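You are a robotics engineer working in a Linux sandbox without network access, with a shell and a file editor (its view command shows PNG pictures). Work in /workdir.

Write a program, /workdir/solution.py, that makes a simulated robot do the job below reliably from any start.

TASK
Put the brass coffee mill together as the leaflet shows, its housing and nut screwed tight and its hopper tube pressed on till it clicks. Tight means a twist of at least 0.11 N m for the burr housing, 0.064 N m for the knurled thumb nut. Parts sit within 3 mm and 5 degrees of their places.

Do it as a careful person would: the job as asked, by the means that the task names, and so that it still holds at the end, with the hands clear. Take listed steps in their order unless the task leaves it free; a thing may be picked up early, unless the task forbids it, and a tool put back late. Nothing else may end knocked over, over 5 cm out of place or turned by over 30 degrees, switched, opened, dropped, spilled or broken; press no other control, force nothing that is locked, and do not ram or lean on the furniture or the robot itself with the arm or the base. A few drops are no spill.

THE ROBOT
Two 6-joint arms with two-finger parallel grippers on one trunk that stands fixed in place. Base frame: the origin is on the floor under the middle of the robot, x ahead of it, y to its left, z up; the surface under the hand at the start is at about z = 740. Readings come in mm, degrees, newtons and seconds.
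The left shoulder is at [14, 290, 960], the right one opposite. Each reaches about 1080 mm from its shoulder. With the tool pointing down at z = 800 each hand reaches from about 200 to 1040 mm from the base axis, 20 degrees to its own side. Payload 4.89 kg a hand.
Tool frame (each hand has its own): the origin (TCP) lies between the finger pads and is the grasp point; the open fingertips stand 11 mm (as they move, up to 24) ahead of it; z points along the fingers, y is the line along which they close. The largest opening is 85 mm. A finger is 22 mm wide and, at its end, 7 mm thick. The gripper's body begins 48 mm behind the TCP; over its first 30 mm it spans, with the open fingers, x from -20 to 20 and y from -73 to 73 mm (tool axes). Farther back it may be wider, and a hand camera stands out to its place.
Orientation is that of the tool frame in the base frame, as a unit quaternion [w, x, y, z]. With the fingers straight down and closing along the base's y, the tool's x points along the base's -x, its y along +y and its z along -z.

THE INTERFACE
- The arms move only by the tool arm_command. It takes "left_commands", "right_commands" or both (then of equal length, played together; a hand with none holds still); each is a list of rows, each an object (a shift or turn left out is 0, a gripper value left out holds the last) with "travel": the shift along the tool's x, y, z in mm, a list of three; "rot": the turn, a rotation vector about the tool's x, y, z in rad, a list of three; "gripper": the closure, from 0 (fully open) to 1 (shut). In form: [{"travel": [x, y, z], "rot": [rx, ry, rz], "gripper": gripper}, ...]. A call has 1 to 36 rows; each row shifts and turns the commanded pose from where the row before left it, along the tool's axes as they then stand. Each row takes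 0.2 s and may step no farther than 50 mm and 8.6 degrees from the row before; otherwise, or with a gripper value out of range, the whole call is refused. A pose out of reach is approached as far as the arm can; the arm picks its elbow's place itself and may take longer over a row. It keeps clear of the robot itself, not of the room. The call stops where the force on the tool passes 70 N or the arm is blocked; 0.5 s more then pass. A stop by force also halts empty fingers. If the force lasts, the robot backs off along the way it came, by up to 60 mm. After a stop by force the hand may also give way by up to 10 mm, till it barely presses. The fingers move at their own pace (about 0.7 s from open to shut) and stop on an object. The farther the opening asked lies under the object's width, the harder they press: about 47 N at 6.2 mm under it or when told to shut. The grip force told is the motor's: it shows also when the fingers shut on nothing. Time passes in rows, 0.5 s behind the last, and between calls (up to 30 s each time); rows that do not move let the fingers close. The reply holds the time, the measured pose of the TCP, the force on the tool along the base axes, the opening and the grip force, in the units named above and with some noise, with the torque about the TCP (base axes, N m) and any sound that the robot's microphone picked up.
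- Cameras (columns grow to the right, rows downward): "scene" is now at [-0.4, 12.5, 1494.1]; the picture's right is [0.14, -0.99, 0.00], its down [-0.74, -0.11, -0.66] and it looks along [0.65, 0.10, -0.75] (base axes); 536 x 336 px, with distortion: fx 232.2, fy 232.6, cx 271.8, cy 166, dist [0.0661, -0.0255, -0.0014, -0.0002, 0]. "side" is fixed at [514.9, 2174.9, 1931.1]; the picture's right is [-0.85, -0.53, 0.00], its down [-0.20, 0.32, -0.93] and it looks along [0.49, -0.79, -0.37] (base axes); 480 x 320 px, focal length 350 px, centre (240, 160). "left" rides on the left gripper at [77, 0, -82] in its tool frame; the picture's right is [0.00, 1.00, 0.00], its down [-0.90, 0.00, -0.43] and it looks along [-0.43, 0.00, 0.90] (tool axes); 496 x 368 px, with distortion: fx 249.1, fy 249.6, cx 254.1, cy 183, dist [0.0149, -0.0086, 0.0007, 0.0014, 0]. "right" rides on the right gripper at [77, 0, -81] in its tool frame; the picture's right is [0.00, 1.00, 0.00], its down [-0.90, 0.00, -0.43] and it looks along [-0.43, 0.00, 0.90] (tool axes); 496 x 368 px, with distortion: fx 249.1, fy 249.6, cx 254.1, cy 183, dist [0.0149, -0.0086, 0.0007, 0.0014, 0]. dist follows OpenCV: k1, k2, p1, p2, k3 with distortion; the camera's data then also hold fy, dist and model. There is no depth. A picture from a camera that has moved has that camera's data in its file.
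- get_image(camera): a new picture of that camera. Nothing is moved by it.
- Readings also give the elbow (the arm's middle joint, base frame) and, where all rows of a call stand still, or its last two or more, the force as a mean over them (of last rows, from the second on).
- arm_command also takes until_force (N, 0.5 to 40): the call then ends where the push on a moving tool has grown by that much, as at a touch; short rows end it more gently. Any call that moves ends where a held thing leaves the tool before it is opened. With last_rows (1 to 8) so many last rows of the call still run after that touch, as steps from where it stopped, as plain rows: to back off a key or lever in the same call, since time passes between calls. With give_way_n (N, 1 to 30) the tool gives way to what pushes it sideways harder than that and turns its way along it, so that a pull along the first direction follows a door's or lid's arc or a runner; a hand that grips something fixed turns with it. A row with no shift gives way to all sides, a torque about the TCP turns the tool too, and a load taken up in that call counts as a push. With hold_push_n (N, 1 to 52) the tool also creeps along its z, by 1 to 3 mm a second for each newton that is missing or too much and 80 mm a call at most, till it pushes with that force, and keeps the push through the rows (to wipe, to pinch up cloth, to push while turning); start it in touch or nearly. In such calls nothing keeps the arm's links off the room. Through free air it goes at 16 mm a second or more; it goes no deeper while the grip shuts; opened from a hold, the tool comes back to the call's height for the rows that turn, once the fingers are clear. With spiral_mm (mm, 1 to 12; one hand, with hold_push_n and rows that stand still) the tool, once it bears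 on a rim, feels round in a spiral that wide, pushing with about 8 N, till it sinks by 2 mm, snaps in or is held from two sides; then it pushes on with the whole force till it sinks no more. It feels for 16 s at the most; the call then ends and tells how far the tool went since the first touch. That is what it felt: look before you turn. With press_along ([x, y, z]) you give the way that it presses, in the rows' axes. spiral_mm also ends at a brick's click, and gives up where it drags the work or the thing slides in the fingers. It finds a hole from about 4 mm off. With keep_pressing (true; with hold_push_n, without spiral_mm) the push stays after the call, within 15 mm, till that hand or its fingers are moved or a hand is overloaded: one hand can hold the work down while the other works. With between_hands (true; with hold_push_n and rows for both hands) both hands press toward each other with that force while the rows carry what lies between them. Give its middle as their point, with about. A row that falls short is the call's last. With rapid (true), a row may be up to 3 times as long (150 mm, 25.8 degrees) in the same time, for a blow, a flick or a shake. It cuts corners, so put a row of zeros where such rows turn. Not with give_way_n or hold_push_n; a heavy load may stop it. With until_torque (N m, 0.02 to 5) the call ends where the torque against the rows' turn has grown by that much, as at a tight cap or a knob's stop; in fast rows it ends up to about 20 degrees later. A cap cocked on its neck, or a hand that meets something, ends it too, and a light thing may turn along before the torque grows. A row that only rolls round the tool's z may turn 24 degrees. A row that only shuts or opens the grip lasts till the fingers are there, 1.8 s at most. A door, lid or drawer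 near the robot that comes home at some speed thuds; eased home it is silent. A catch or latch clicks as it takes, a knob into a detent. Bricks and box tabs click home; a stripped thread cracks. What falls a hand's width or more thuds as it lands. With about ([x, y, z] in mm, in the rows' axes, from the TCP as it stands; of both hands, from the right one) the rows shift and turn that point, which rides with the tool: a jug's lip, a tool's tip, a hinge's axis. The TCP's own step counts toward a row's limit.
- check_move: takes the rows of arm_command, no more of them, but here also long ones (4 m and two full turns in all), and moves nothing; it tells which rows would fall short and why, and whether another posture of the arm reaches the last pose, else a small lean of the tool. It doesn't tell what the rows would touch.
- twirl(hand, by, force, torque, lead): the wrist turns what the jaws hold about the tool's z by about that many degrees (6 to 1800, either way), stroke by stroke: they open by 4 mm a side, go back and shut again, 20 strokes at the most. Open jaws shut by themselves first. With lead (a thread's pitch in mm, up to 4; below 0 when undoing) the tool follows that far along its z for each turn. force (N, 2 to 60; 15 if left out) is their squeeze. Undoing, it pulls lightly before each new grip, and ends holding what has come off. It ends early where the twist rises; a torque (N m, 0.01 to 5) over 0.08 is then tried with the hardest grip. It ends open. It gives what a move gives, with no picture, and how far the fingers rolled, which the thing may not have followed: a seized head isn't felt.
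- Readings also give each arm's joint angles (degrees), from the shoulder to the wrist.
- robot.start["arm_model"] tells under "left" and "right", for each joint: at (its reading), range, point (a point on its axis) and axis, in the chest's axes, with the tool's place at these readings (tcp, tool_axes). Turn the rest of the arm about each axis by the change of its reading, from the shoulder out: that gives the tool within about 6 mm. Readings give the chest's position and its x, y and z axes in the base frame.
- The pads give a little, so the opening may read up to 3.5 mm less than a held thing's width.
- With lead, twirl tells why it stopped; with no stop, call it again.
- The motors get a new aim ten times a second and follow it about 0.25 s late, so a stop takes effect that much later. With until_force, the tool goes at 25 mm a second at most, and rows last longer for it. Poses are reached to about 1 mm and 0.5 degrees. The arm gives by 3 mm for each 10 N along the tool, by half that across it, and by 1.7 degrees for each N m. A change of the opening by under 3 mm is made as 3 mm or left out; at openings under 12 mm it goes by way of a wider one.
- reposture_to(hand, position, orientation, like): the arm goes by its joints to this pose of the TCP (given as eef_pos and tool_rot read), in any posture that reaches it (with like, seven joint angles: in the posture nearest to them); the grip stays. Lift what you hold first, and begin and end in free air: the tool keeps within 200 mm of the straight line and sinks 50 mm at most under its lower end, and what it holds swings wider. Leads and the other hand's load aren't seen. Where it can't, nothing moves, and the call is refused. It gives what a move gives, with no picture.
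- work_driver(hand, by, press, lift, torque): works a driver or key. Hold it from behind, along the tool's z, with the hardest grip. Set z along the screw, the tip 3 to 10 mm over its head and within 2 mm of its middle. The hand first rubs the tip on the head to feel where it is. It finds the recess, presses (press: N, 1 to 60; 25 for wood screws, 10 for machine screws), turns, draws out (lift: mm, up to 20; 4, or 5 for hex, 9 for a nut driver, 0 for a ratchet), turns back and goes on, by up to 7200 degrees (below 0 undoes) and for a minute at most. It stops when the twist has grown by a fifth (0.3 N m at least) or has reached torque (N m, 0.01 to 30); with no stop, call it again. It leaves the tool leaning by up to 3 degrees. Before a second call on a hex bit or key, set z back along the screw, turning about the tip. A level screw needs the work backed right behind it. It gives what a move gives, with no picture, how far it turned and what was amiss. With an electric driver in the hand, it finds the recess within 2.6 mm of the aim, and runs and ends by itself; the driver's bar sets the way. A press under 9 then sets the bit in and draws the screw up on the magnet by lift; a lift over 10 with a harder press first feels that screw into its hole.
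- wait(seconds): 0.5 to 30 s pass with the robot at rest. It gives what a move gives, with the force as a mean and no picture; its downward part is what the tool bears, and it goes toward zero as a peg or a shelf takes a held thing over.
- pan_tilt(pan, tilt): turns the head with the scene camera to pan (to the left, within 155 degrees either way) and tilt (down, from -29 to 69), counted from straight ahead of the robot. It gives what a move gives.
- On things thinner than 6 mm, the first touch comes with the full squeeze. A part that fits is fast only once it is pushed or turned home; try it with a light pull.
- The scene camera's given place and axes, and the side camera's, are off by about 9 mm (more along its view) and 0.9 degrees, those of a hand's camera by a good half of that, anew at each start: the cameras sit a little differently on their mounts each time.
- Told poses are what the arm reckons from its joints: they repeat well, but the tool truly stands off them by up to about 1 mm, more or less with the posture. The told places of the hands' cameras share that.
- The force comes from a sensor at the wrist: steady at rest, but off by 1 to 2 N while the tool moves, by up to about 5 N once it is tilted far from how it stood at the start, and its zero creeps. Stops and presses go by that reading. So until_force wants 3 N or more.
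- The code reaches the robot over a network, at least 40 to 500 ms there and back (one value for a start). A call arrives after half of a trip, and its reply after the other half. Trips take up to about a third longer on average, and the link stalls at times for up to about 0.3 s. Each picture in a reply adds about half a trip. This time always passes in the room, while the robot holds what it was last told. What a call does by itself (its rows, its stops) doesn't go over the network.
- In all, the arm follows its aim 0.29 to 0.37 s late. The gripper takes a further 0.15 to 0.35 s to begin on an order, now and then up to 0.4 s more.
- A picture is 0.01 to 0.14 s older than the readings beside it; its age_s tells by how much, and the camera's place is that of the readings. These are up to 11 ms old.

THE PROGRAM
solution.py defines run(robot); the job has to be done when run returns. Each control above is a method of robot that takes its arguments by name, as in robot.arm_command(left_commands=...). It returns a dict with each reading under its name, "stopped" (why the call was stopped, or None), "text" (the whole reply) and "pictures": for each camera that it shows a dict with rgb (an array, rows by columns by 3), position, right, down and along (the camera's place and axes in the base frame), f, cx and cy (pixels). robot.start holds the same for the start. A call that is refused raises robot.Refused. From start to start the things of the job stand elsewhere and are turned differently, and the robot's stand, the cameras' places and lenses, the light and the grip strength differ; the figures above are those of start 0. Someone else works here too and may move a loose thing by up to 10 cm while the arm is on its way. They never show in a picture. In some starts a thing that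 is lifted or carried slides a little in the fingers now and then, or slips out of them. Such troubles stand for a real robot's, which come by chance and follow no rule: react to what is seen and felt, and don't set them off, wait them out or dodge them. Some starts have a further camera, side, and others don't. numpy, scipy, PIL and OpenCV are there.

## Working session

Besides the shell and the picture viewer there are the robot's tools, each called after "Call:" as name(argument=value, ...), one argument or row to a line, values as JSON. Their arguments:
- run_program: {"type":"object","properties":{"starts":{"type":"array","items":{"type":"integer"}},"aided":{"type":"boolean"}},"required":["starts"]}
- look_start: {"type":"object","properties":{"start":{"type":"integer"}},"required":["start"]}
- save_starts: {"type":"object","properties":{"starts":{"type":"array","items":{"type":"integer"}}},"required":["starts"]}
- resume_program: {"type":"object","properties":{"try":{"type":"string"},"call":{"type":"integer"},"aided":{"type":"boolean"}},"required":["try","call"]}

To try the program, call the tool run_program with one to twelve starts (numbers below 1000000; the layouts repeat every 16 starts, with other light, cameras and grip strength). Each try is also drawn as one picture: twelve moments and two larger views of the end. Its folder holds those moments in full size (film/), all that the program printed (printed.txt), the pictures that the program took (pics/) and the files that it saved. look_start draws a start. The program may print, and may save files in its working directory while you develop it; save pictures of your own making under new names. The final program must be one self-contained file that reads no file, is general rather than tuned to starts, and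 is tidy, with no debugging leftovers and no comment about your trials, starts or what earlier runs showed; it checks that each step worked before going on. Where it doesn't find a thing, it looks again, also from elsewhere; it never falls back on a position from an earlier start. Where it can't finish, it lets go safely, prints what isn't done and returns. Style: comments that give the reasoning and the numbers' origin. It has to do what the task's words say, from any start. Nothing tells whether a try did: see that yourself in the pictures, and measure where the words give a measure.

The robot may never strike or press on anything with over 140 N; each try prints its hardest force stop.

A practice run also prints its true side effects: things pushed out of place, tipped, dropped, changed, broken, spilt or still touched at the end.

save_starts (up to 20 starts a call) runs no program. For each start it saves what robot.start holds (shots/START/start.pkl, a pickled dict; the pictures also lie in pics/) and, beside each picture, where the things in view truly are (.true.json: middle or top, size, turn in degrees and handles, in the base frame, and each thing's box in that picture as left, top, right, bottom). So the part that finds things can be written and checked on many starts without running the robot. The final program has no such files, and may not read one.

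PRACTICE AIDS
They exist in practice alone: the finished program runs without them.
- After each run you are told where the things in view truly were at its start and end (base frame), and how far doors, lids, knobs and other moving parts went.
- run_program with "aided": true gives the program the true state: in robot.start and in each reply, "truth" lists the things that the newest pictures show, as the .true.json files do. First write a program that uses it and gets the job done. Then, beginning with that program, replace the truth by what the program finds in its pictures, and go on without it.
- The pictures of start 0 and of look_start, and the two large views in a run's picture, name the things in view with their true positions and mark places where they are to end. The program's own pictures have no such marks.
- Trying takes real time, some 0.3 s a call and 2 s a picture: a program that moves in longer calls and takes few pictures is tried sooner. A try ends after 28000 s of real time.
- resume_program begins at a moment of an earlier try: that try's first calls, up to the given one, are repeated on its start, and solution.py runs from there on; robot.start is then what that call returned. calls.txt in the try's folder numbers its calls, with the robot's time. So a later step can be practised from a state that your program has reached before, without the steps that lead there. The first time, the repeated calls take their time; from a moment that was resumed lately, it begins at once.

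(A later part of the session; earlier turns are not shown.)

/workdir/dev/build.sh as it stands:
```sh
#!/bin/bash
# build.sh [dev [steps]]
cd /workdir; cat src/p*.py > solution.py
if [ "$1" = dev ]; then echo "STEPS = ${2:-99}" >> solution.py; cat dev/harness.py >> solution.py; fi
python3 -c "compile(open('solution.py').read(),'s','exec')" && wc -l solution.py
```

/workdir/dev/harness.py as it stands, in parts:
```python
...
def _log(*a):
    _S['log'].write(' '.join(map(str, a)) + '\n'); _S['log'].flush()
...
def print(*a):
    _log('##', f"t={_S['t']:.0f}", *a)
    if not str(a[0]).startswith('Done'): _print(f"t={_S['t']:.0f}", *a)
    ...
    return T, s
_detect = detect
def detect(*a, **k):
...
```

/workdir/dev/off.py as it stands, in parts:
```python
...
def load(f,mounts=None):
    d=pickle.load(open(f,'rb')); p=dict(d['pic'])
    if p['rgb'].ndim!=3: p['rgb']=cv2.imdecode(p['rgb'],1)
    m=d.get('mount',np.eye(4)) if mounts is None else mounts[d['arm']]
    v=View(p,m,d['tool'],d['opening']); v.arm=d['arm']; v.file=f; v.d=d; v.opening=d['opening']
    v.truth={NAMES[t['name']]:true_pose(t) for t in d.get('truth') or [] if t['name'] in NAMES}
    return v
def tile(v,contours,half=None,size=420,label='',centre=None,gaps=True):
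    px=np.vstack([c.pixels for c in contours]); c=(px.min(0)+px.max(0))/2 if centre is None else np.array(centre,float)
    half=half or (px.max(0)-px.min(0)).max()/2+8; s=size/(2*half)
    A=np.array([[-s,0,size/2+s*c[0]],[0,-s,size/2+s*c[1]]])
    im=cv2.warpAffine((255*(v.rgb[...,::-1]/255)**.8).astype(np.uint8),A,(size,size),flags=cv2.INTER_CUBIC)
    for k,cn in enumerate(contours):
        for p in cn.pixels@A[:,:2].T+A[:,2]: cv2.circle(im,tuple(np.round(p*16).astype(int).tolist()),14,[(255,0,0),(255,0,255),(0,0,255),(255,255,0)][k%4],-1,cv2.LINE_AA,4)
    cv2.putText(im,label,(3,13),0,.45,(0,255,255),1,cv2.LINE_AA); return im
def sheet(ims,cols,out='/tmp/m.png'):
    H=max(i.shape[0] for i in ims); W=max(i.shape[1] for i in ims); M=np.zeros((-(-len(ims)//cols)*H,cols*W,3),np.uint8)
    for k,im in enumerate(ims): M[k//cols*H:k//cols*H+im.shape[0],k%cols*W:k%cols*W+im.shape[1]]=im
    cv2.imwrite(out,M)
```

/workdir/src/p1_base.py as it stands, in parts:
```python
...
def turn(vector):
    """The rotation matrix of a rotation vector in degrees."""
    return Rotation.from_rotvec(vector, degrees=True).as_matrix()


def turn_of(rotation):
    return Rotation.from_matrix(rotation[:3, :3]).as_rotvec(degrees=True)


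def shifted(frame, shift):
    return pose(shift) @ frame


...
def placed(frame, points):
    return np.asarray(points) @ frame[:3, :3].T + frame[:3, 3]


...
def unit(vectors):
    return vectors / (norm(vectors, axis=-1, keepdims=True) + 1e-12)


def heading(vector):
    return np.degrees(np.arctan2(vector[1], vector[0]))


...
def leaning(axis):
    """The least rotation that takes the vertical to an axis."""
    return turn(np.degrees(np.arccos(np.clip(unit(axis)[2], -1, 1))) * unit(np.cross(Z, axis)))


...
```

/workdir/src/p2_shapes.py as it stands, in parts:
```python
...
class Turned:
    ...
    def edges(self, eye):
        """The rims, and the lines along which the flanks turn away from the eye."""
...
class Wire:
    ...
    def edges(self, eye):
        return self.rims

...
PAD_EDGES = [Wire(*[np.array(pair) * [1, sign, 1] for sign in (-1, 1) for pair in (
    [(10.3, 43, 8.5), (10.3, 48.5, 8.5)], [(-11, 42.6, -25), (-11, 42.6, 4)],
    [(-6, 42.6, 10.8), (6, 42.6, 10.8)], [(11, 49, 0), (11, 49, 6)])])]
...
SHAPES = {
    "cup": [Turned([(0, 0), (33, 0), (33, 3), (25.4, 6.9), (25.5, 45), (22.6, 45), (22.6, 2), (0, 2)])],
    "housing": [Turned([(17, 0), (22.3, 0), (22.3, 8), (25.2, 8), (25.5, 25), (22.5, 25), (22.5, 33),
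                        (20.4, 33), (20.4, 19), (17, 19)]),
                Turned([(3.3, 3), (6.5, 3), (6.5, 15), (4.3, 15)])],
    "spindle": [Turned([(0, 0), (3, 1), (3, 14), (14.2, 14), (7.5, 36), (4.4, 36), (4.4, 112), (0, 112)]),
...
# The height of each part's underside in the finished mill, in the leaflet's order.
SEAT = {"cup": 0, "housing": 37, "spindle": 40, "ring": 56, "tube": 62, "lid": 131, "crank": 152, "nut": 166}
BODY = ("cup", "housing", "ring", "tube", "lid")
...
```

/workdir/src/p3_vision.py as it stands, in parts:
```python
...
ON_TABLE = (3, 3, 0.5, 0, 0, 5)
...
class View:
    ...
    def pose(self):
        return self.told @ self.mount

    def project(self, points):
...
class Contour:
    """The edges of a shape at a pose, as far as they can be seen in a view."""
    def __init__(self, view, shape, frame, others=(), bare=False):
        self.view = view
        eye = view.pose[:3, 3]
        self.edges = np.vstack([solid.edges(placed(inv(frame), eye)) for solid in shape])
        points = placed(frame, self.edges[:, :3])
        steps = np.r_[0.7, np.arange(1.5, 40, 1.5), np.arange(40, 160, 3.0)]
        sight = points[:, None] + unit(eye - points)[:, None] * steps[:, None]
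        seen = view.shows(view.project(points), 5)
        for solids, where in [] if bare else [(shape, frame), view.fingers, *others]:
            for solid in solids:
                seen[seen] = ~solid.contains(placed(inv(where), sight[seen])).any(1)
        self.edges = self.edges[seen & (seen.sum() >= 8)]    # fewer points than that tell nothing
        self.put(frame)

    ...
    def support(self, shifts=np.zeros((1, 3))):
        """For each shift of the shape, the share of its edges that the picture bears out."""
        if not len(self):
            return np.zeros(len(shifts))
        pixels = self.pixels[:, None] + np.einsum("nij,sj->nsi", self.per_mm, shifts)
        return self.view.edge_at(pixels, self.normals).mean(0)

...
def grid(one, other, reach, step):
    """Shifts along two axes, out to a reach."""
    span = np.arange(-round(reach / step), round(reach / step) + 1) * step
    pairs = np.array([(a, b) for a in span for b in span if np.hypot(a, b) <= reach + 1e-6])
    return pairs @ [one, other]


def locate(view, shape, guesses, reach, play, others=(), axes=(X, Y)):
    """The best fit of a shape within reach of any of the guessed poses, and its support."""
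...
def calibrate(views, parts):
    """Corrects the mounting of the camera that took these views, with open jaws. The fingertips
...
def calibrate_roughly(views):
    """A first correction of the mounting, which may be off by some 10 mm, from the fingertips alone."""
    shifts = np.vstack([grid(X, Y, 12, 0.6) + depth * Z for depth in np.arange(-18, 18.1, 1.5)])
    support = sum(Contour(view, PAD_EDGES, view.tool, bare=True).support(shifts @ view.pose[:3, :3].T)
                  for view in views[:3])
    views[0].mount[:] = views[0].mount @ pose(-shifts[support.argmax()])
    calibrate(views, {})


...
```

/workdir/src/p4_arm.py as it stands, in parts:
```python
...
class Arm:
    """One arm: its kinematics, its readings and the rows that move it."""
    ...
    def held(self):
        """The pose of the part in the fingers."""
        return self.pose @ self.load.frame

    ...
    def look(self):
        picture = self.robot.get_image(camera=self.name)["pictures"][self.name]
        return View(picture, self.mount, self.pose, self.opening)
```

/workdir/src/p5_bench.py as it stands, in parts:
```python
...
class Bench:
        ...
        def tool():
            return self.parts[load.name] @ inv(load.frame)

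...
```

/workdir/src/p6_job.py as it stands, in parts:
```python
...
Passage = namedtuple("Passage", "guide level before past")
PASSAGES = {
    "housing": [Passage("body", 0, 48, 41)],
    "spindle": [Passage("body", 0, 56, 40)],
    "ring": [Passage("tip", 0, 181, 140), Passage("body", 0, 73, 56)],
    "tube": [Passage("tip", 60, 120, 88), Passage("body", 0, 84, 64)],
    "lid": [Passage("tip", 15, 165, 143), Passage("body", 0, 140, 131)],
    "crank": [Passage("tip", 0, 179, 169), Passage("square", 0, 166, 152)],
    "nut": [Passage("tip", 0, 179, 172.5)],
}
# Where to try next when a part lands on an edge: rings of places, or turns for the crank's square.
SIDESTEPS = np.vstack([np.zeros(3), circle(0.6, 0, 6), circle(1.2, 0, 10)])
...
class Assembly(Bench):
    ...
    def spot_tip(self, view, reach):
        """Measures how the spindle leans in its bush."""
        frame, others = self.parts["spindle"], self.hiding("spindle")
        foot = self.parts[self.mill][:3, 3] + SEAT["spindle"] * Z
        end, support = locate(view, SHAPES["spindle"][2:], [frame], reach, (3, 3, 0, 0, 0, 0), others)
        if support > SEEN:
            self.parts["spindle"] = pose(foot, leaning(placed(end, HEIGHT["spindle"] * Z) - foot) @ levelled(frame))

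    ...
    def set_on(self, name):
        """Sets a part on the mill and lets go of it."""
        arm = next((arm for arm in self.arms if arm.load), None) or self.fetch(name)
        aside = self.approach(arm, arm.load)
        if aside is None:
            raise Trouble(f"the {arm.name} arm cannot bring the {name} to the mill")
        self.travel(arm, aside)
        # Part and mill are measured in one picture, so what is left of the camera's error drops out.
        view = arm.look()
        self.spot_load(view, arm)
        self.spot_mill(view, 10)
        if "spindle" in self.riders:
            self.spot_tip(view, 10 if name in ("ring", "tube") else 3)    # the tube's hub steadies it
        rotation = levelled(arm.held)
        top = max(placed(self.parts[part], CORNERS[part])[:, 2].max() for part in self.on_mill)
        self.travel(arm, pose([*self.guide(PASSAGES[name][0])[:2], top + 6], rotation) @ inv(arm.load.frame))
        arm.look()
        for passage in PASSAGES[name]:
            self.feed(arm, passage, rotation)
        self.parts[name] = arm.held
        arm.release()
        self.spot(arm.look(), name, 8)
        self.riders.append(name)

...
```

Call:
run_program(
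  starts=[0],
  aided=true,
)

```text
start 0: the program ran to its end; ended at 281 s after 131 calls; force stops 0; side effects: none; picture: runs/028_start0/film.png
truly, at the start (base frame, mm): mill cup middle [888.0, -241.0, 762.0], turned 6.0 degrees; burr spindle middle [818.0, -107.0, 813.0], turned -99.0 degrees; ring burr middle [609.0, 146.0, 752.0], turned -84.0 degrees; domed lid middle [659.0, 332.0, 750.0], turned 157.0 degrees; mill crank middle [688.0, -244.0, 756.0], turned -55.0 degrees; burr housing middle [836.0, 10.0, 756.0], turned -113.0 degrees; hopper tube middle [602.0, 74.0, 765.0], turned -7.0 degrees; knurled thumb nut middle [565.0, -159.0, 746.0], turned -163.0 degrees
truly, at the end (base frame, mm): mill cup middle [560.0, -11.0, 762.0], turned -12.0 degrees; burr spindle middle [560.0, -11.0, 847.0], turned -19.0 degrees; ring burr middle [560.0, -11.0, 807.0], turned -101.0 degrees; domed lid middle [659.0, 332.0, 750.0], turned 157.0 degrees; mill crank middle [688.0, -244.0, 756.0], turned -55.0 degrees; burr housing middle [560.0, -11.0, 793.0], turned -132.0 degrees; hopper tube middle [602.0, 74.0, 765.0], turned -7.0 degrees; knurled thumb nut middle [565.0, -159.0, 746.0], turned -163.0 degrees
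t=281 end cpu 11 calls 131
```

```bash
cd /workdir && cat > dev/lg.sh <<'E'
#!/bin/bash
# lg.sh dir from to : compact log between two patterns
sed -n "/$2/,/$3/p" $1/log.txt | grep -v " travel<\| sweep" | sed -E 's/ +/ /g; s/\[ /[/g; s/\. /  /g; s/\.\]/]/g; s/ +/ /g; s/ \]/]/g; s/<[a-z_]+//; s/ daim=\[[^]]*\]//' | cut -c1-${4:-150}
E
chmod +x dev/lg.sh; dev/lg.sh runs/028_start0 "Done: stand" "Done: put the ring" | grep -v reach_for.n=
```

```text
## t=70 Done: stand the cup within reach
v012 reach_for housing [836, 10] z740 y-113 t0
 fit spot housing s=0.77 [834.98 10.36 740.13] tilt [0 0] hd 0.0 moved [1.27 -2.77 0.19]
v013 reach_for housing [836, 10] z740 y-113 t0
 fit spot housing s=0.76 [835.4 10.34 740.05] tilt [0 0] hd 0.0 moved [0.42 -0.02 -0.08]
c39 t=91.2 l jaws n=1 p=[832.3 9.1 774.5] yaw=-150.0 q7=129 w=50.4 g=45.9 F=[-1.27 -0.5 -0.75] Tz=-0.01 
c40 t=92.7 l take n=3 p=[831.5 8.1 799.5] yaw=-150.0 q7=129 w=50.4 g=46.1 F=[-1 -0.2 -2.1] Tz=-0.04 
v014 set_on cup [560, -9] z740 y-8 t0; housing [491, -29] z818 y-128 t0
 fit spot_load housing s=0.74 [489.89 -28.34 819.75] tilt [0.31 -0.3] hd -14.7 moved [0.93 0.22 1.19]
 fit spot cup s=0.73 [558.85 -9.16 740.1] tilt [0 0] hd 0.0 moved [-1.22 0.04 0.1]
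v015 set_on cup [560, -9] z740 y-8 t0; housing [561, -9] z789 y-128 t0; tube [602, 74] z740 y-7 t90
c45 t=103.1 l feed n=1 p=[556.3 -9.8 820.6] yaw=-164.7 q7=132 w=50.4 g=46.7 F=[-1 -0.4 -1.6] Tz=0.06 
c46 t=104.2 l centre n=1 p=[555.4 -10 820.3] yaw=-164.7 q7=131 w=50.4 g=46.3 F=[-1.1 -0.7 -1.3] Tz=0.08 
c47 t=105.3 l centre n=1 p=[554.5 -10.1 820.1] yaw=-164.6 q7=131 w=50.4 g=45.4 F=[-1.1 -0.5 -1.8] Tz=0.04 
c48 t=106.3 l centre n=1 p=[555.6 -10.2 820.8] yaw=-164.6 q7=131 w=50.4 g=45.7 F=[-0.6 -0.5 -1.5] Tz=0.05 
c49 t=108.3 l feed n=5 p=[555.6 -9.9 814.9] yaw=-164.7 q7=131 w=50.4 g=46.3 F=[-1.4 -1.8 -0.6] Tz=0.12 STOP stopped in row 5 (left hand): the force on
c50 t=109.8 l jaws n=1 p=[555.6 -9.9 814.9] yaw=-164.7 q7=131 w=66.8 g=0.0 F=[-1.26 -1.63 -0.23] Tz=0.15 
v016 set_on cup [560, -9] z740 y-8 t0; housing [560, -9] z780 y-128 t0; tube [602, 74] z740 y-7 t90
 fit spot housing s=0.76 [558.84 -9.27 781.01] tilt [-0.19 0.76] hd -14.8 moved [-0.23 -0.43 -0.56]
## t=110 Done: set the burr housing on the cup
v017 reach_for cup [560, -9] z740 y-8 t0; housing [560, -9] z780 y-128 t0; tube [602, 74] z740 y-7 t90
 fit spot housing s=0.52 [560.02 -9.06 780.4] tilt [0 0] hd -0.0 moved [1.18 0.21 -0.61]
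v018 reach_for cup [560, -9] z740 y-8 t0; housing [560, -9] z780 y-128 t0; tube [602, 74] z740 y-7 t90
 fit spot housing s=0.50 [560.2 -8.76 780.08] tilt [0 0] hd -0.0 moved [0.18 0.29 -0.32]
c59 t=131.3 r spin n=8 p=[562.3 -9.5 828.8] yaw=-172.7 q7=-160 w=72.8 g=0.1 F=[0.28 -0.25 0.42] Tz=-0.01 
c60 t=133.6 r jaws n=1 p=[562.3 -9.5 829] yaw=-172.7 q7=-160 w=45.2 g=46.2 F=[0.28 -0.16 0.47] Tz=0.0 
c61 t=135.2 r bear n=4 p=[562.3 -9.5 829] yaw=-172.7 q7=-160 w=45.2 g=46.3 F=[-2.28 -2.12 11.41] Tz=-0.01 
c62 t=136.8 r bear n=3 p=[562.3 -9.4 829] yaw=-172.7 q7=-160 w=45.2 g=45.7 F=[-2.24 -2.11 11.53] Tz=0.0 
c63 t=138.3 r bear n=3 p=[562.3 -9.4 829] yaw=-172.7 q7=-160 w=45.2 g=46.7 F=[0.22 -1.55 12.86] Tz=0.0 
c64 t=142.3 r spin n=16 p=[563.8 -9.4 826.9] yaw=-112.4 q7=140 w=45.2 g=46.1 F=[3.8 -0.8 9.9] Tz=0.01 
c65 t=143.4 r ease n=1 p=[560.9 -10 827] yaw=-112.7 q7=140 w=45.2 g=45.9 F=[0.5 -0.5 -0.1] Tz=-0.01 
c66 t=144.9 r jaws n=1 p=[561 -9.9 827] yaw=-112.7 q7=140 w=57.2 g=0.1 F=[0.34 -0.4 -0.19] Tz=-0.01 
c67 t=149.4 r spin n=18 p=[561 -9.7 827.1] yaw=-172.4 q7=-160 w=57.2 g=0.0 F=[0.56 -0.52 0.06] Tz=0.0 
c68 t=151.6 r jaws n=1 p=[561 -10 827.3] yaw=-172.4 q7=-160 w=44.8 g=46.1 F=[0.64 -0.78 0.24] Tz=0.0 
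c69 t=153.3 r bear n=4 p=[561.2 -9.8 826.8] yaw=-172.3 q7=-160 w=44.4 g=45.2 F=[-3.41 -3.64 19.34] Tz=0.03 
c70 t=154.8 r bear n=3 p=[561.2 -9.6 826.3] yaw=-172.3 q7=-160 w=44.4 g=45.5 F=[-1.18 -3.11 20.88] Tz=0.03 
c71 t=156.3 r bear n=3 p=[561.2 -9.6 826.1] yaw=-172.3 q7=-160 w=44.4 g=45.4 F=[-1.39 -0.66 21.19] Tz=0.03 
c72 t=160.4 r spin n=16 p=[560.9 -8.9 823.3] yaw=-112.4 q7=140 w=44.4 g=45.5 F=[-1.7 2.1 18.2] Tz=0.02 
c73 t=161.6 r ease n=2 p=[560.2 -10.6 823.4] yaw=-112.4 q7=140 w=44.4 g=45.5 F=[-1 0.4 1.5] Tz=-0.02 
c74 t=163.2 r jaws n=1 p=[560.2 -10.8 823.4] yaw=-112.4 q7=140 w=56.8 g=0.1 F=[-0.16 -0.04 0.29] Tz=-0.01 
c75 t=167.6 r spin n=18 p=[560 -10.7 823.4] yaw=-172.7 q7=-160 w=56.8 g=0.0 F=[0.12 -0.18 0.02] Tz=-0.01 
c76 t=169.7 r jaws n=1 p=[560 -10.8 823.5] yaw=-172.7 q7=-160 w=44.8 g=46.0 F=[0.11 -0.59 0.03] Tz=-0.01 
c77 t=171.4 r bear n=4 p=[560 -10.8 823.5] yaw=-172.7 q7=-160 w=44.8 g=45.8 F=[-4.82 -3.64 20.02] Tz=-0.03 
c78 t=172.9 r bear n=3 p=[560.1 -10.7 823.3] yaw=-172.7 q7=-160 w=44.8 g=46.3 F=[-5.18 -3.77 21.8] Tz=-0.06 
c79 t=174.4 r bear n=3 p=[560.1 -10.8 823.3] yaw=-172.7 q7=-160 w=44.8 g=46.3 F=[-2.91 -0.56 21.61] Tz=-0.05 
c80 t=176.8 r spin n=16 p=[560.2 -11.2 822.3] yaw=66.1 q7=-39 w=44.8 g=45.8 F=[0.1 -0.4 1.8] Tz=-0.03 STOP stopped in row 9 (right hand): the torque g
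c81 t=178.6 r bear n=4 p=[560.2 -11.2 822.2] yaw=66.3 q7=-39 w=44.8 g=46.3 F=[-3.85 -3.62 20.45] Tz=0.0 
c82 t=180.1 r bear n=3 p=[560.2 -11.2 822.2] yaw=66.3 q7=-39 w=44.8 g=46.6 F=[-1.29 -0.32 19.92] Tz=-0.01 
c83 t=181.6 r bear n=3 p=[560.2 -11.2 822.2] yaw=66.3 q7=-39 w=44.8 g=46.5 F=[-1.84 -0.54 22.14] Tz=-0.01 
c84 t=182.9 r spin n=10 p=[560.2 -11.4 822.2] yaw=65.6 q7=-38 w=44.8 g=45.2 F=[-1 -0.4 1.9] Tz=0.0 STOP stopped in row 2 (right hand): the torque grew
c85 t=184.6 r jaws n=1 p=[560.2 -11.4 822.2] yaw=65.6 q7=-38 w=57.2 g=0.0 F=[-0.01 -0.25 0.46] Tz=0.0 
v019 screw_housing cup [560, -11] z740 y-12 t0; housing [560, -11] z776 y-132 t0; tube [602, 74] z740 y-7 t90
## t=185 Done: screw the housing tight
v020 reach_for spindle [818, -107] z745 y-99 t0; block [818, -107] z740 y-99 t0
 fit spot spindle s=0.43 [814.58 -106.15 744.86] tilt [0 0] hd -9.0 moved [-2.87 1.49 -0.01]
v021 reach_for spindle [818, -107] z745 y-99 t0; block [818, -107] z740 y-99 t0
 fit spot spindle s=0.66 [818.16 -107.5 744.99] tilt [0 0] hd -8.8 moved [3.58 -1.35 0.13]
c93 t=202.8 r jaws n=1 p=[815.1 -113.8 842.4] yaw=-120.0 q7=130 w=8.8 g=46.5 F=[-0.18 -1.49 -0.38] Tz=0.04 
c94 t=204.3 r take n=3 p=[815.1 -113.5 867.4] yaw=-119.9 q7=130 w=8.8 g=46.5 F=[0.3 -1.7 -2.1] Tz=0.04 
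v022 set_on cup [560, -11] z740 y-12 t0; spindle [619, -54] z820 y-16 t0; housing [560, -11] z776 y-132 t0
 fit spot_load spindle s=0.72 [619.12 -53.17 817.22] tilt [0.18 -0.12] hd 75.2 moved [-0.04 -0.17 -3.21]
 fit spot mill up to the housing s=0.70 [560.41 -10.77 739.6] tilt [0 0] hd 0.0 moved [1.57 -1.61 -0.4]
v023 set_on cup [560, -11] z740 y-12 t0; spindle [561, -11] z817 y-20 t0; housing [560, -11] z776 y-132 t0; tube [602, 74] z740 y-7 t90
c99 t=215.0 r feed n=4 p=[566.8 -14.6 896.5] yaw=-36.2 q7=44 w=8.8 g=46.8 F=[0.3 0.6 -1.5] Tz=-0.06 
c100 t=216.1 r centre n=1 p=[567 -15.5 896.1] yaw=-36.1 q7=44 w=8.8 g=46.6 F=[-0.1 0.9 -1.9] Tz=-0.06 
c101 t=217.2 r centre n=1 p=[566.1 -15.6 897] yaw=-36.1 q7=44 w=8.8 g=46.5 F=[0.6 1 -2.7] Tz=-0.01 
c102 t=218.3 r centre n=1 p=[566.1 -15.6 897] yaw=-36.1 q7=44 w=8.8 g=46.7 F=[0.1 1 -2.1] Tz=-0.04 
c103 t=221.2 r feed n=10 p=[566.2 -15.3 878.4] yaw=-36.1 q7=44 w=8.8 g=46.7 F=[0 0.5 0.1] Tz=-0.08 
c104 t=222.7 r jaws n=1 p=[566.2 -15.4 878.4] yaw=-36.1 q7=44 w=24.8 g=0.0 F=[0.26 0.52 -0.5] Tz=-0.04 
v024 set_on cup [560, -11] z740 y-12 t0; spindle [560, -10] z779 y-19 t0; housing [560, -11] z776 y-132 t0; tube [602, 74] z740 y-7 t90
 fit spot spindle s=0.54 [560.5 -10.39 777.75] tilt [0.18 -0.12] hd 75.7 moved [0.18 0.38 -0.07]
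## t=223 Done: put the spindle in
v025 reach_for ring [609, 146] z740 y-84 t0; tube [602, 74] z740 y-7 t90
 fit spot ring s=0.88 [608.08 146.02 739.7] tilt [0 0] hd 0.1 moved [1.93 -1.74 -0.18]
v026 reach_for ring [609, 146] z740 y-84 t0; tube [602, 74] z740 y-7 t90
 fit spot ring s=0.89 [608.31 145.94 739.55] tilt [0 0] hd 0.1 moved [0.23 -0.08 -0.15]
c113 t=241.8 l jaws n=1 p=[611 150.2 778.5] yaw=45.2 q7=-40 w=38.8 g=45.8 F=[-0.02 -0.73 0.73] Tz=-0.03 
c114 t=243.2 l take n=3 p=[610.6 150.2 803.1] yaw=45.2 q7=-40 w=38.8 g=46.4 F=[1 -0.7 -2] Tz=-0.08 
v027 set_on cup [560, -11] z740 y-12 t0; spindle [560, -11] z779 y-19 t0; ring [624, 27] z818 y-100 t0; housing [560, -11] z776 y-132 t0; tube [602, 7
 fit spot_load ring s=0.77 [623.74 27.12 817.92] tilt [-0.13 0.23] hd -14.9 moved [0.3 0.34 0.04]
 fit spot mill up to the housing s=0.71 [560.05 -10.57 739.33] tilt [0 0] hd 0.3 moved [-0.37 0.2 -0.67]
 fit spot_tip ? s=0.00 [550.15 -10.19 777.47] tilt [0.18 -0.12] hd 75.7 moved [-9.98 0 0]
v028 set_on cup [560, -11] z740 y-12 t0; spindle [560, -11] z779 y-19 t0; ring [559, -11] z919 y-100 t0; housing [560, -11] z776 y-132 t0; tube [602, 
c119 t=253.3 l feed n=1 p=[563 -8.5 959.2] yaw=30.3 q7=-40 w=38.8 g=45.8 F=[0.1 -0.2 -2.3] Tz=0.0 
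c120 t=254.3 l centre n=1 p=[564.5 -8.4 959.2] yaw=30.3 q7=-40 w=38.8 g=45.9 F=[1 -0.4 -1.6] Tz=-0.05 
c121 t=255.5 l centre n=1 p=[564.6 -8.4 958.8] yaw=30.4 q7=-40 w=38.8 g=45.8 F=[0.7 -0.1 -1.9] Tz=-0.02 
c122 t=260.8 l feed n=22 p=[563.7 -9.1 915.8] yaw=30.4 q7=-40 w=38.8 g=45.8 F=[1 -0.6 -2.3] Tz=-0.08 
c123 t=264.3 l feed n=13 p=[563.2 -9 851.5] yaw=30.3 q7=-40 w=38.8 g=45.7 F=[-0.7 -0.2 -1.7] Tz=0.05 
c124 t=265.5 l centre n=1 p=[563.9 -7.9 850.7] yaw=30.3 q7=-40 w=38.8 g=46.0 F=[0.4 -0.9 -1.4] Tz=-0.07 
c125 t=266.6 l centre n=1 p=[563.6 -8 851.1] yaw=30.3 q7=-40 w=38.8 g=45.6 F=[0.4 0 -1.5] Tz=0.02 
c126 t=267.7 l centre n=1 p=[563.5 -7.9 850.8] yaw=30.2 q7=-40 w=38.8 g=45.2 F=[0.5 0 -2.2] Tz=-0.01 
c127 t=270.8 l feed n=10 p=[563.4 -8.1 833.6] yaw=30.3 q7=-40 w=38.8 g=45.8 F=[-0.1 -0.5 -0.7] Tz=0.01 STOP stopped in row 10 (left hand): the force o
c128 t=272.3 l jaws n=1 p=[563.4 -8.1 833.6] yaw=30.3 q7=-40 w=54.8 g=0.1 F=[-0.05 -0.39 -1.03] Tz=-0.03 
v029 set_on cup [560, -11] z740 y-12 t0; spindle [560, -11] z779 y-19 t0; ring [560, -11] z795 y-101 t0; housing [560, -11] z776 y-132 t0; tube [602, 
 fit spot ring s=0.73 [559.49 -11.14 794.81] tilt [-0.73 -0.31] hd -14.9 moved [-0.11 -0.44 0.1]
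## t=272 Done: put the ring burr in
```

```bash
cd /workdir && cat > dev/vw.py <<'E'
# vw.py cols size spec... ; spec = dir:num[:names[:half]] ; overlays the poses known at the NEXT saved view (or this one with names in caps)
exec(open('/workdir/dev/off.py').read())
ims=[]
for sp in sys.argv[3:]:
    d,n,names,half=(sp.split(':')+['',''])[:4]
    d=glob.glob(f'/workdir/runs/{d}')[0]
    v=load(glob.glob(f'{d}/v{int(n):03d}_*')[0]); nx=glob.glob(f'{d}/v{int(n)+1:03d}_*'); w=pickle.load(open(nx[0],'rb')) if nx else v.d
    P={**v.d['parts'],**w['parts']}
    if v.d['load']: P[v.d['load'][0]]=v.tool@(w['load'] or v.d['load'])[1]
    elif w['load'] : P[w['load'][0]]=v.tool@w['load'][1]
    if v.d['mill']!=w['mill']: P.pop(w['mill'],None)
    ns=[v.d['mill'] if k=='mill' else k for k in names.split(',') if k and k!='-']
    cs=[Contour(v,SHAPES[k.lstrip('-')],P[k.lstrip('-')],[(SHAPES[o],P[o]) for o in P if o!=k.lstrip('-')]) for k in ns]
    cs=[c for c in cs if len(c)]
    lab=f"{d.split('_')[-1]} {os.path.basename(v.file)[:-4]}"
    class E: pixels=np.array([[-99,-99.]])
    if not cs: ims.append(tile(v,[E],int(half or 200),int(sys.argv[2]),lab,(252,245 if half else 184))); continue
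    px=np.vstack([c.pixels for c in cs])
    ims.append(tile(v,[E] if names[0]=='-' else cs,int(half or 0),int(sys.argv[2]),lab,(px.min(0)+px.max(0))/2))
sheet(ims,int(sys.argv[1]))
E
python3 dev/vw.py 4 380 028*:20:-spindle:45 028*:21:-spindle:30 028*:21:spindle:30 028*:22 028*:24:-spindle:45 028*:27 028*:28:-ring:50 028*:29:-ring:60
```

```text
(no output)
```

View /tmp/m.png

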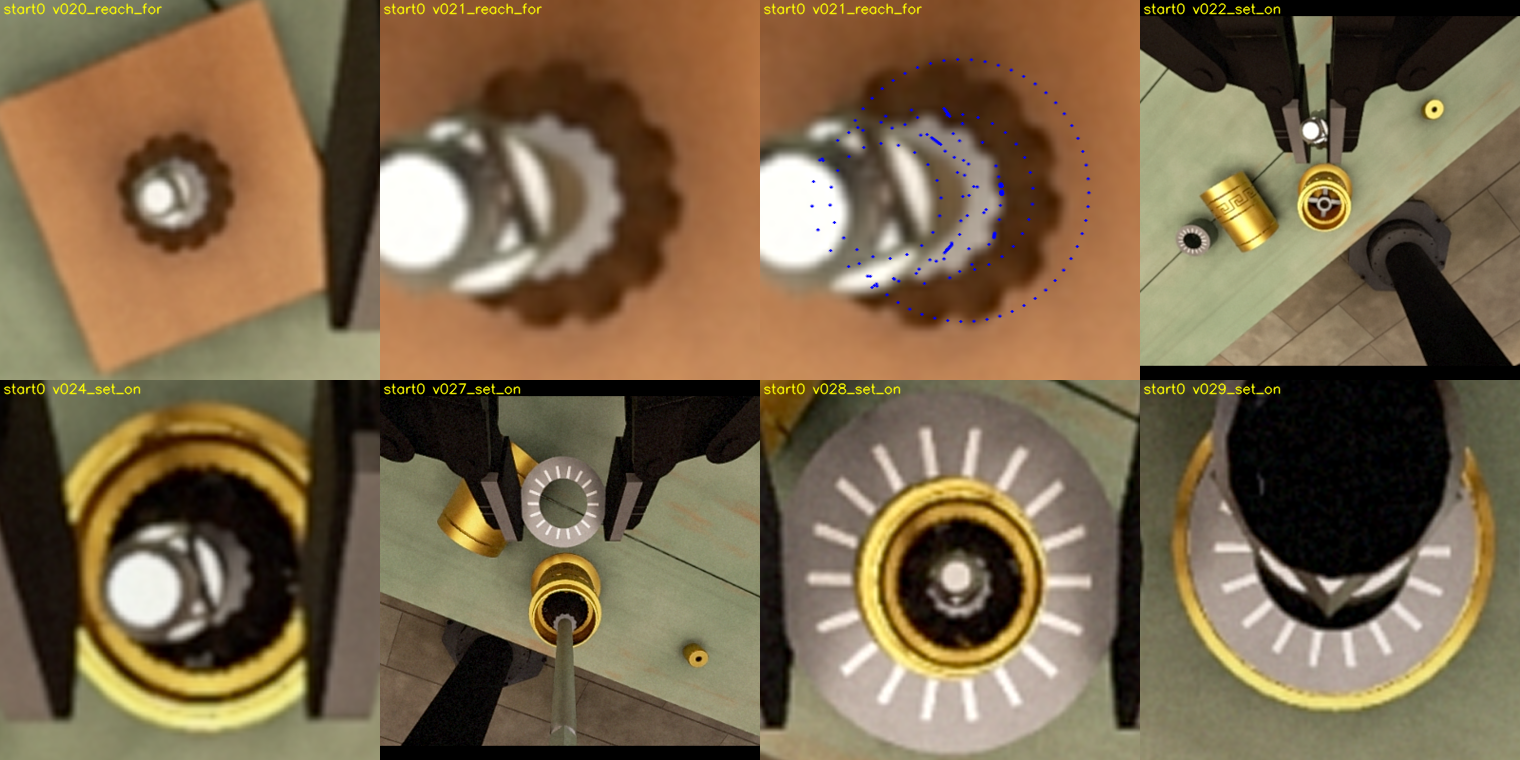

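```bash
cd /workdir && tail -3 runs/028_start0/log.txt; cat > /tmp/a.py <<'E'
exec(open('dev/off.py').read())
L=lambda n: load(glob.glob(f'runs/028_start0/v{n:03d}*')[0])
ims=[]
for n in (20,21):
    v=L(n); B,s=locate(v,SHAPES['block'],[v.d['parts']['block']],6,ON_TABLE); print(B[:3,3],s,heading(B[:3,0]),v.pose[:3,3])
    S=shifted(B,5*Z); c=Contour(v,SHAPES['spindle'],S); print(c.support(),len(c))
    ims.append(tile(v,[c],size=380))
    ims.append(tile(v,[Contour(v,SHAPES['block'],B)],size=380)) if n==20 else 0
v=L(23); S=v.tool@v.d['load'][1]; ims.append(tile(v,[Contour(v,SHAPES['spindle'],S)],size=380,half=30))
M={'left':pose([-4.3,0.5,-3.8],turn([0.44,-0.05,0.91])),'right':pose([0.5,0.1,3.1],turn([-0.43,-0.09,-0.65]))}
for n in (62,64):
    v=load(glob.glob(f'runs/025_start12/v{n:03d}*')[0],M); B,s=locate(v,SHAPES['block'],[shifted(v.truth['spindle'],-5*Z)],6,ON_TABLE)
    S=shifted(B,5*Z); c=Contour(v,SHAPES['spindle'],S); ce=v.project(placed(S,124*Z))
    ims.append(tile(v,[c],size=380,half=28,centre=ce)); c.pixels=c.pixels[:1]*0; ims.append(tile(v,[c],size=380,half=28,centre=ce))
sheet(ims,4)
E
python3 /tmp/a.py
```

```text
mount left [-0.6   2.85 16.05] [-0.38 -0.47  0.06]
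mount right [-3.46  3.03 10.18] [-0.09  0.04  0.33]
## t=281 end cpu 11 calls 131
[ 817.72 -107.33  739.52] 0.8012525651092274 -9.130422751306558 [ 813.02 -106.06 1028.68]
[0.52] 314
[ 817.98 -107.36  739.29] 0.7947737826641257 -9.143803285743129 [ 810.92 -104.27  943.08]
[0.68] 287
```

View /tmp/m.png

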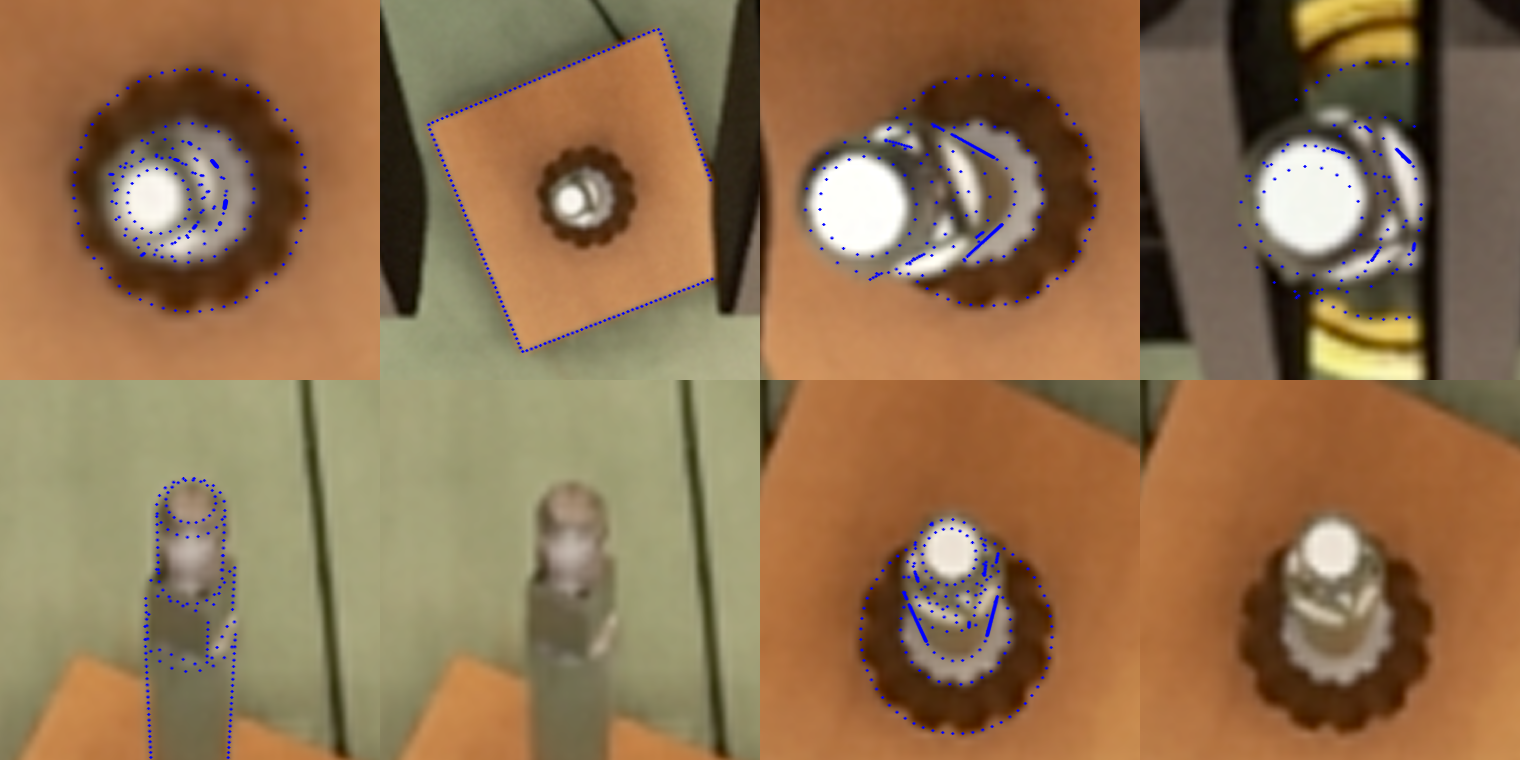

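```bash
cd /workdir && grep -E "centre|feed" runs/028_start0/log.txt | sed -E 's/ yaw=.*//; s/ +/ /g' | cut -d' ' -f1,3,6- | head -22; python3 - <<'E'
s=open('src/p3_vision.py').read()
s=s.replace('''        points = placed(frame, self.edges[:, :3])
        steps =''','''        # An edge that is seen nearly end on keeps fewer of its points, as it has fewer pixels.
        lengths = norm(np.cross(self.edges[:, 3:], unit(self.edges[:, :3] - placed(inv(frame), eye))), axis=1)
        self.edges = self.edges[np.diff(np.cumsum(lengths) // 1, prepend=0) > 0]
        points = placed(frame, self.edges[:, :3])
        steps =''')
i=s.index('    shifts = np.vstack([grid(X, Y, 12, 0.6)'); j=s.index('    calibrate(views, {})')
s=s[:i]+'''    mount, shifts, trials = views[0].mount, grid(X, Y, 13, 0.6), []
    for depth in np.arange(-27, 27.1, 1.5):
        mount[:] = pose(depth * Z)
        support = sum(Contour(view, PAD_EDGES, view.tool, bare=True).support(shifts @ view.pose[:3, :3].T)
                      for view in views)
        trials.append((support.max(), depth * Z - shifts[support.argmax()]))
    mount[:] = pose(max(trials, key=first)[1])
'''+s[j:]
s=s.replace("which may be off by some 10 mm,","which may be off by 20 mm,")
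open('src/p3_vision.py','w').write(s)
s=open('src/p2_shapes.py').read()
s=s.replace('"housing": 37, "spindle": 40, "ring": 56, "tube": 62, "lid": 131, "crank": 152, "nut": 166','"housing": 36, "spindle": 39, "ring": 55, "tube": 61, "lid": 130, "crank": 151, "nut": 165')
open('src/p2_shapes.py','w').write(s)
s=open('src/p6_job.py').read()
i=s.index('PASSAGES = {'); j=s.index('# Where to try next')
s=s[:i]+'''PASSAGES = {
    "housing": [Passage("body", 0, 48, 40.5)],
    "spindle": [Passage("body", 0, 55, 39)],
    "ring": [Passage("tip", 0, 180, 150), Passage("body", 0, 72, 55)],
    "tube": [Passage("tip", 60, 119, 87), Passage("body", 0, 83, 63)],
    "lid": [Passage("tip", 15, 164, 142), Passage("body", 0, 139, 130)],
    "crank": [Passage("tip", 0, 178, 168), Passage("square", 0, 165, 151)],
    "nut": [Passage("tip", 0, 178, 171.5)],
}
'''+s[j:]
s=s.replace('''        if "spindle" in self.riders:
            self.spot_tip(view, 10 if name in ("ring", "tube") else 3)    # the tube's hub steadies it
''','').replace('''        arm.look()
        for passage in''','''        if "spindle" in self.riders:    # its tip now shows through the part
            self.spot_tip(arm.look(), 8 if name in ("ring", "tube") else 2)    # the tube's hub steadies it
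        for passage in''')
open('src/p6_job.py','w').write(s)
s=open('dev/harness.py').read()
s=s.replace('''_detect = detect''','''_centre = Arm.centre
def w(self, point, place):
    _centre(self, point, place); _log('   miss', (place - placed(self.pose, point))[:2], 'lean', turn_of(leaning(self.held[:3,2]))[:2])
Arm.centre = w
_detect = detect''')
open('dev/harness.py','w').write(s)
E
dev/build.sh dev
```

```text
c45 l p=[556.3 -9.8 820.6] daim=[-1.4 -0.5 0.6]
c46 l p=[555.4 -10. 820.3] daim=[-1.4 -0.3 0.9]
c47 l p=[554.5 -10.1 820.1] daim=[-0.5 -0.2 1.1]
c48 l p=[555.6 -10.2 820.8] daim=[-0.6 -0.1 0.5]
c49 l p=[555.6 -9.9 814.9] daim=[0. 0. 0.]
c99 r p=[566.8 -14.6 896.5] daim=[-0.3 -0.4 0.1]
c100 r p=[567. -15.5 896.1] daim=[-0.5 -0.5 0.5]
c101 r p=[566.1 -15.6 897. ] daim=[-0.6 -0.4 -0.4]
c102 r p=[566.1 -15.6 897. ] daim=[-0.6 -0.4 -0.4]
c103 r p=[566.2 -15.3 878.4] daim=[-0.7 -0.7 -0.3]
c119 l p=[563. -8.5 959.2] daim=[0.9 0. 0.7]
c120 l p=[564.5 -8.4 959.2] daim=[ 0.4 -0. 0.7]
c121 l p=[564.6 -8.4 958.8] daim=[ 0.3 -0. 1.1]
c122 l p=[563.7 -9.1 915.8] daim=[1.2 0.6 0.7]
c123 l p=[563.2 -9. 851.5] daim=[0.8 0.5 0.4]
c124 l p=[563.9 -7.9 850.7] daim=[1.1 0.4 1.2]
c125 l p=[563.6 -8. 851.1] daim=[1.4 0.5 0.8]
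c126 l p=[563.5 -7.9 850.8] daim=[1.5 0.4 1.1]
c127 l p=[563.4 -8.1 833.6] daim=[0. 0. 0.]
1482 solution.py
```

Call:
run_program(
  starts=[1,3,8,12],
  aided=true,
)

```text
start 1: the program ran to its end; ended at 455 s after 224 calls; force stops 0; side effects: none; picture: runs/029_start1/film.png
truly, at the start (base frame, mm): mill cup middle [830.0, 261.0, 762.0], turned 178.0 degrees; burr spindle middle [807.0, -154.0, 813.0], turned -70.0 degrees; ring burr middle [672.0, -62.0, 752.0], turned 77.0 degrees; domed lid middle [762.0, 68.0, 750.0], turned 72.0 degrees; mill crank middle [789.0, -306.0, 756.0], turned -71.0 degrees; burr housing middle [843.0, -50.0, 756.0], turned -63.0 degrees; hopper tube middle [690.0, 222.0, 765.0], turned 138.0 degrees; knurled thumb nut middle [891.0, 104.0, 746.0], turned -115.0 degrees; spindle block middle [807.0, -154.0, 749.0], turned -70.0 degrees
truly, at the end (base frame, mm): mill cup middle [588.0, 1.0, 762.0], turned 153.0 degrees; burr spindle middle [588.0, 1.0, 847.0], turned -134.0 degrees; ring burr middle [588.0, 1.0, 807.0], turned 63.0 degrees; domed lid middle [762.0, 68.0, 750.0], turned 72.0 degrees; mill crank middle [789.0, -306.0, 756.0], turned -71.0 degrees; burr housing middle [588.0, 1.0, 793.0], turned -42.0 degrees; hopper tube middle [588.0, 1.0, 839.0], turned -60.0 degrees; knurled thumb nut middle [891.0, 104.0, 746.0], turned -115.0 degrees
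t=231 Trying again: the ring is not in the fingers.
t=402 Trying again: the fingers met something on their way to the lid.
t=411 Trying again: the fingers met something on their way to the lid.
t=419 Trying again: the fingers met something on their way to the lid.
t=428 Trying again: the fingers met something on their way to the lid.
t=437 Trying again: the fingers met something on their way to the lid.
t=445 Stopped: the fingers met something on their way to the lid. Not done: put the lid on, put the crank on, set the thumb nut on, screw the nut tight.
t=455 end cpu 18 calls 224

start 3: the program ran to its end; ended at 58 s after 27 calls; force stops 0; side effects: none; picture: runs/029_start3/film.png
truly, at the start (base frame, mm): mill cup middle [815.0, -75.0, 762.0], turned 157.0 degrees; burr spindle middle [957.0, 9.0, 813.0], turned -69.0 degrees; ring burr middle [838.0, 46.0, 752.0], turned 167.0 degrees; domed lid middle [686.0, 90.0, 750.0], turned -143.0 degrees; mill crank middle [905.0, -259.0, 756.0], turned -167.0 degrees; burr housing middle [682.0, 1.0, 756.0], turned 145.0 degrees; hopper tube middle [903.0, 228.0, 765.0], turned 134.0 degrees; knurled thumb nut middle [924.0, 125.0, 746.0], turned 69.0 degrees
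truly, at the end (base frame, mm): mill cup middle [814.0, -81.0, 762.0], turned 158.0 degrees; burr spindle middle [957.0, 9.0, 813.0], turned -69.0 degrees; ring burr middle [838.0, 46.0, 752.0], turned 167.0 degrees; domed lid middle [686.0, 90.0, 750.0], turned -143.0 degrees; mill crank middle [905.0, -259.0, 756.0], turned -167.0 degrees; burr housing middle [682.0, 1.0, 756.0], turned 145.0 degrees; hopper tube middle [903.0, 228.0, 765.0], turned 134.0 degrees; knurled thumb nut middle [924.0, 125.0, 746.0], turned 69.0 degrees; spindle block middle [957.0, 9.0, 749.0], turned -69.0 degrees; leaflet middle [1194.0, -48.0, 873.0], turned -88.0 degrees
t=56 Trying again: the cup is not in the fingers.
t=58 Traceback (most recent call last):
  File "solution.py", line 1479, in run
    try: _run(robot)
         ~~~~^^^^^^^
  File "solution.py", line 1408, in run
    assembly.persist(*steps[0][1:])
    ~~~~~~~~~~~~~~~~^^^^^^^^^^^^^^^
  File "solution.py", line 1148, in persist
    self.look_for(*lost)
    ~~~~~~~~~~~~~^^^^^^^
  File "solution.py", line 1163, in look_for
    before = self.parts[self.mill]
             ~~~~~~~~~~^^^^^^^^^^^
KeyError: 'cup'

t=58 end cpu 9 calls 27

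start 8: the program ran to its end; ended at 640 s after 371 calls; force stops 0; side effects: gmill crank is still touched; picture: runs/029_start8/film.png
truly, at the start (base frame, mm): mill cup middle [627.0, 138.0, 762.0], turned -147.0 degrees; burr spindle middle [659.0, -31.0, 813.0], turned -117.0 degrees; ring burr middle [528.0, -56.0, 752.0], turned 120.0 degrees; domed lid middle [750.0, 133.0, 750.0], turned 141.0 degrees; mill crank middle [732.0, -210.0, 756.0], turned -124.0 degrees; burr housing middle [704.0, 406.0, 756.0], turned 176.0 degrees; hopper tube middle [601.0, 359.0, 765.0], turned -160.0 degrees; knurled thumb nut middle [821.0, 202.0, 746.0], turned 157.0 degrees; spindle block middle [659.0, -31.0, 749.0], turned -117.0 degrees
truly, at the end (base frame, mm): mill cup middle [627.0, 137.0, 762.0], turned -153.0 degrees; burr spindle middle [627.0, 137.0, 847.0], turned -165.0 degrees; ring burr middle [627.0, 137.0, 807.0], turned 165.0 degrees; domed lid middle [627.0, 137.0, 881.0], turned 140.0 degrees; mill crank middle [602.0, 117.0, 932.0], turned 41.0 degrees; burr housing middle [627.0, 137.0, 793.0], turned -143.0 degrees; hopper tube middle [627.0, 137.0, 839.0], turned 169.0 degrees; knurled thumb nut middle [821.0, 202.0, 746.0], turned 157.0 degrees; spindle block middle [659.0, -31.0, 749.0], turned -117.0 degrees; leaflet middle [971.0, 97.0, 873.0], turned -82.0 degrees
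t=523 Trying again: the crank does not go in.
t=640 Trying again: the crank does not go in.
t=640 Trying again: there is no free way for the right arm.
t=640 Trying again: there is no free way for the right arm.
t=640 Trying again: there is no free way for the right arm.
t=640 Stopped: there is no free way for the right arm. Not done: put the crank on, set the thumb nut on, screw the nut tight.
t=640 Traceback (most recent call last):
  File "solution.py", line 1479, in run
    try: _run(robot)
         ~~~~^^^^^^^
  File "solution.py", line 1412, in run
    assembly.park()
    ~~~~~~~~~~~~~^^
  File "solution.py", line 967, in park
    self.travel(arm, arm.home)
    ~~~~~~~~~~~^^^^^^^^^^^^^^^
  File "solution.py", line 963, in travel
    raise Trouble(f"there is no free way for the {arm.name} arm")
<run_path>.Trouble: there is no free way for the right arm

t=640 end cpu 17 calls 371

start 12: the program ran to its end; ended at 249 s after 129 calls; force stops 0; side effects: none; picture: runs/029_start12/film.png
truly, at the start (base frame, mm): mill cup middle [674.0, 195.0, 762.0], turned -1.0 degrees; burr spindle middle [756.0, -66.0, 813.0], turned -123.0 degrees; ring burr middle [563.0, -187.0, 752.0], turned -134.0 degrees; domed lid middle [612.0, -44.0, 750.0], turned 53.0 degrees; mill crank middle [831.0, -205.0, 756.0], turned -165.0 degrees; burr housing middle [710.0, 296.0, 756.0], turned 62.0 degrees; hopper tube middle [783.0, 127.0, 765.0], turned 17.0 degrees; knurled thumb nut middle [736.0, -366.0, 746.0], turned 14.0 degrees; spindle block middle [756.0, -66.0, 749.0], turned -123.0 degrees
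truly, at the end (base frame, mm): mill cup middle [567.0, 42.0, 762.0], turned 2.0 degrees; burr spindle middle [567.0, 42.0, 847.0], turned -105.0 degrees; ring burr middle [567.0, 42.0, 807.0], turned -164.0 degrees; domed lid middle [612.0, -44.0, 750.0], turned 53.0 degrees; mill crank middle [831.0, -205.0, 756.0], turned -165.0 degrees; burr housing middle [567.0, 42.0, 793.0], turned 140.0 degrees; hopper tube middle [783.0, 127.0, 765.0], turned 17.0 degrees; knurled thumb nut middle [736.0, -366.0, 746.0], turned 14.0 degrees
t=239 Trying again: there is no free way for the left arm.
t=240 Trying again: there is no free way for the left arm.
t=242 Trying again: there is no free way for the left arm.
t=243 Trying again: there is no free way for the left arm.
t=244 Trying again: there is no free way for the left arm.
t=245 Stopped: there is no free way for the left arm. Not done: set the hopper tube on, press the tube till it clicks, put the lid on, put the crank on, set the thumb nut on, screw the nut tight.
t=249 end cpu 13 calls 129
```

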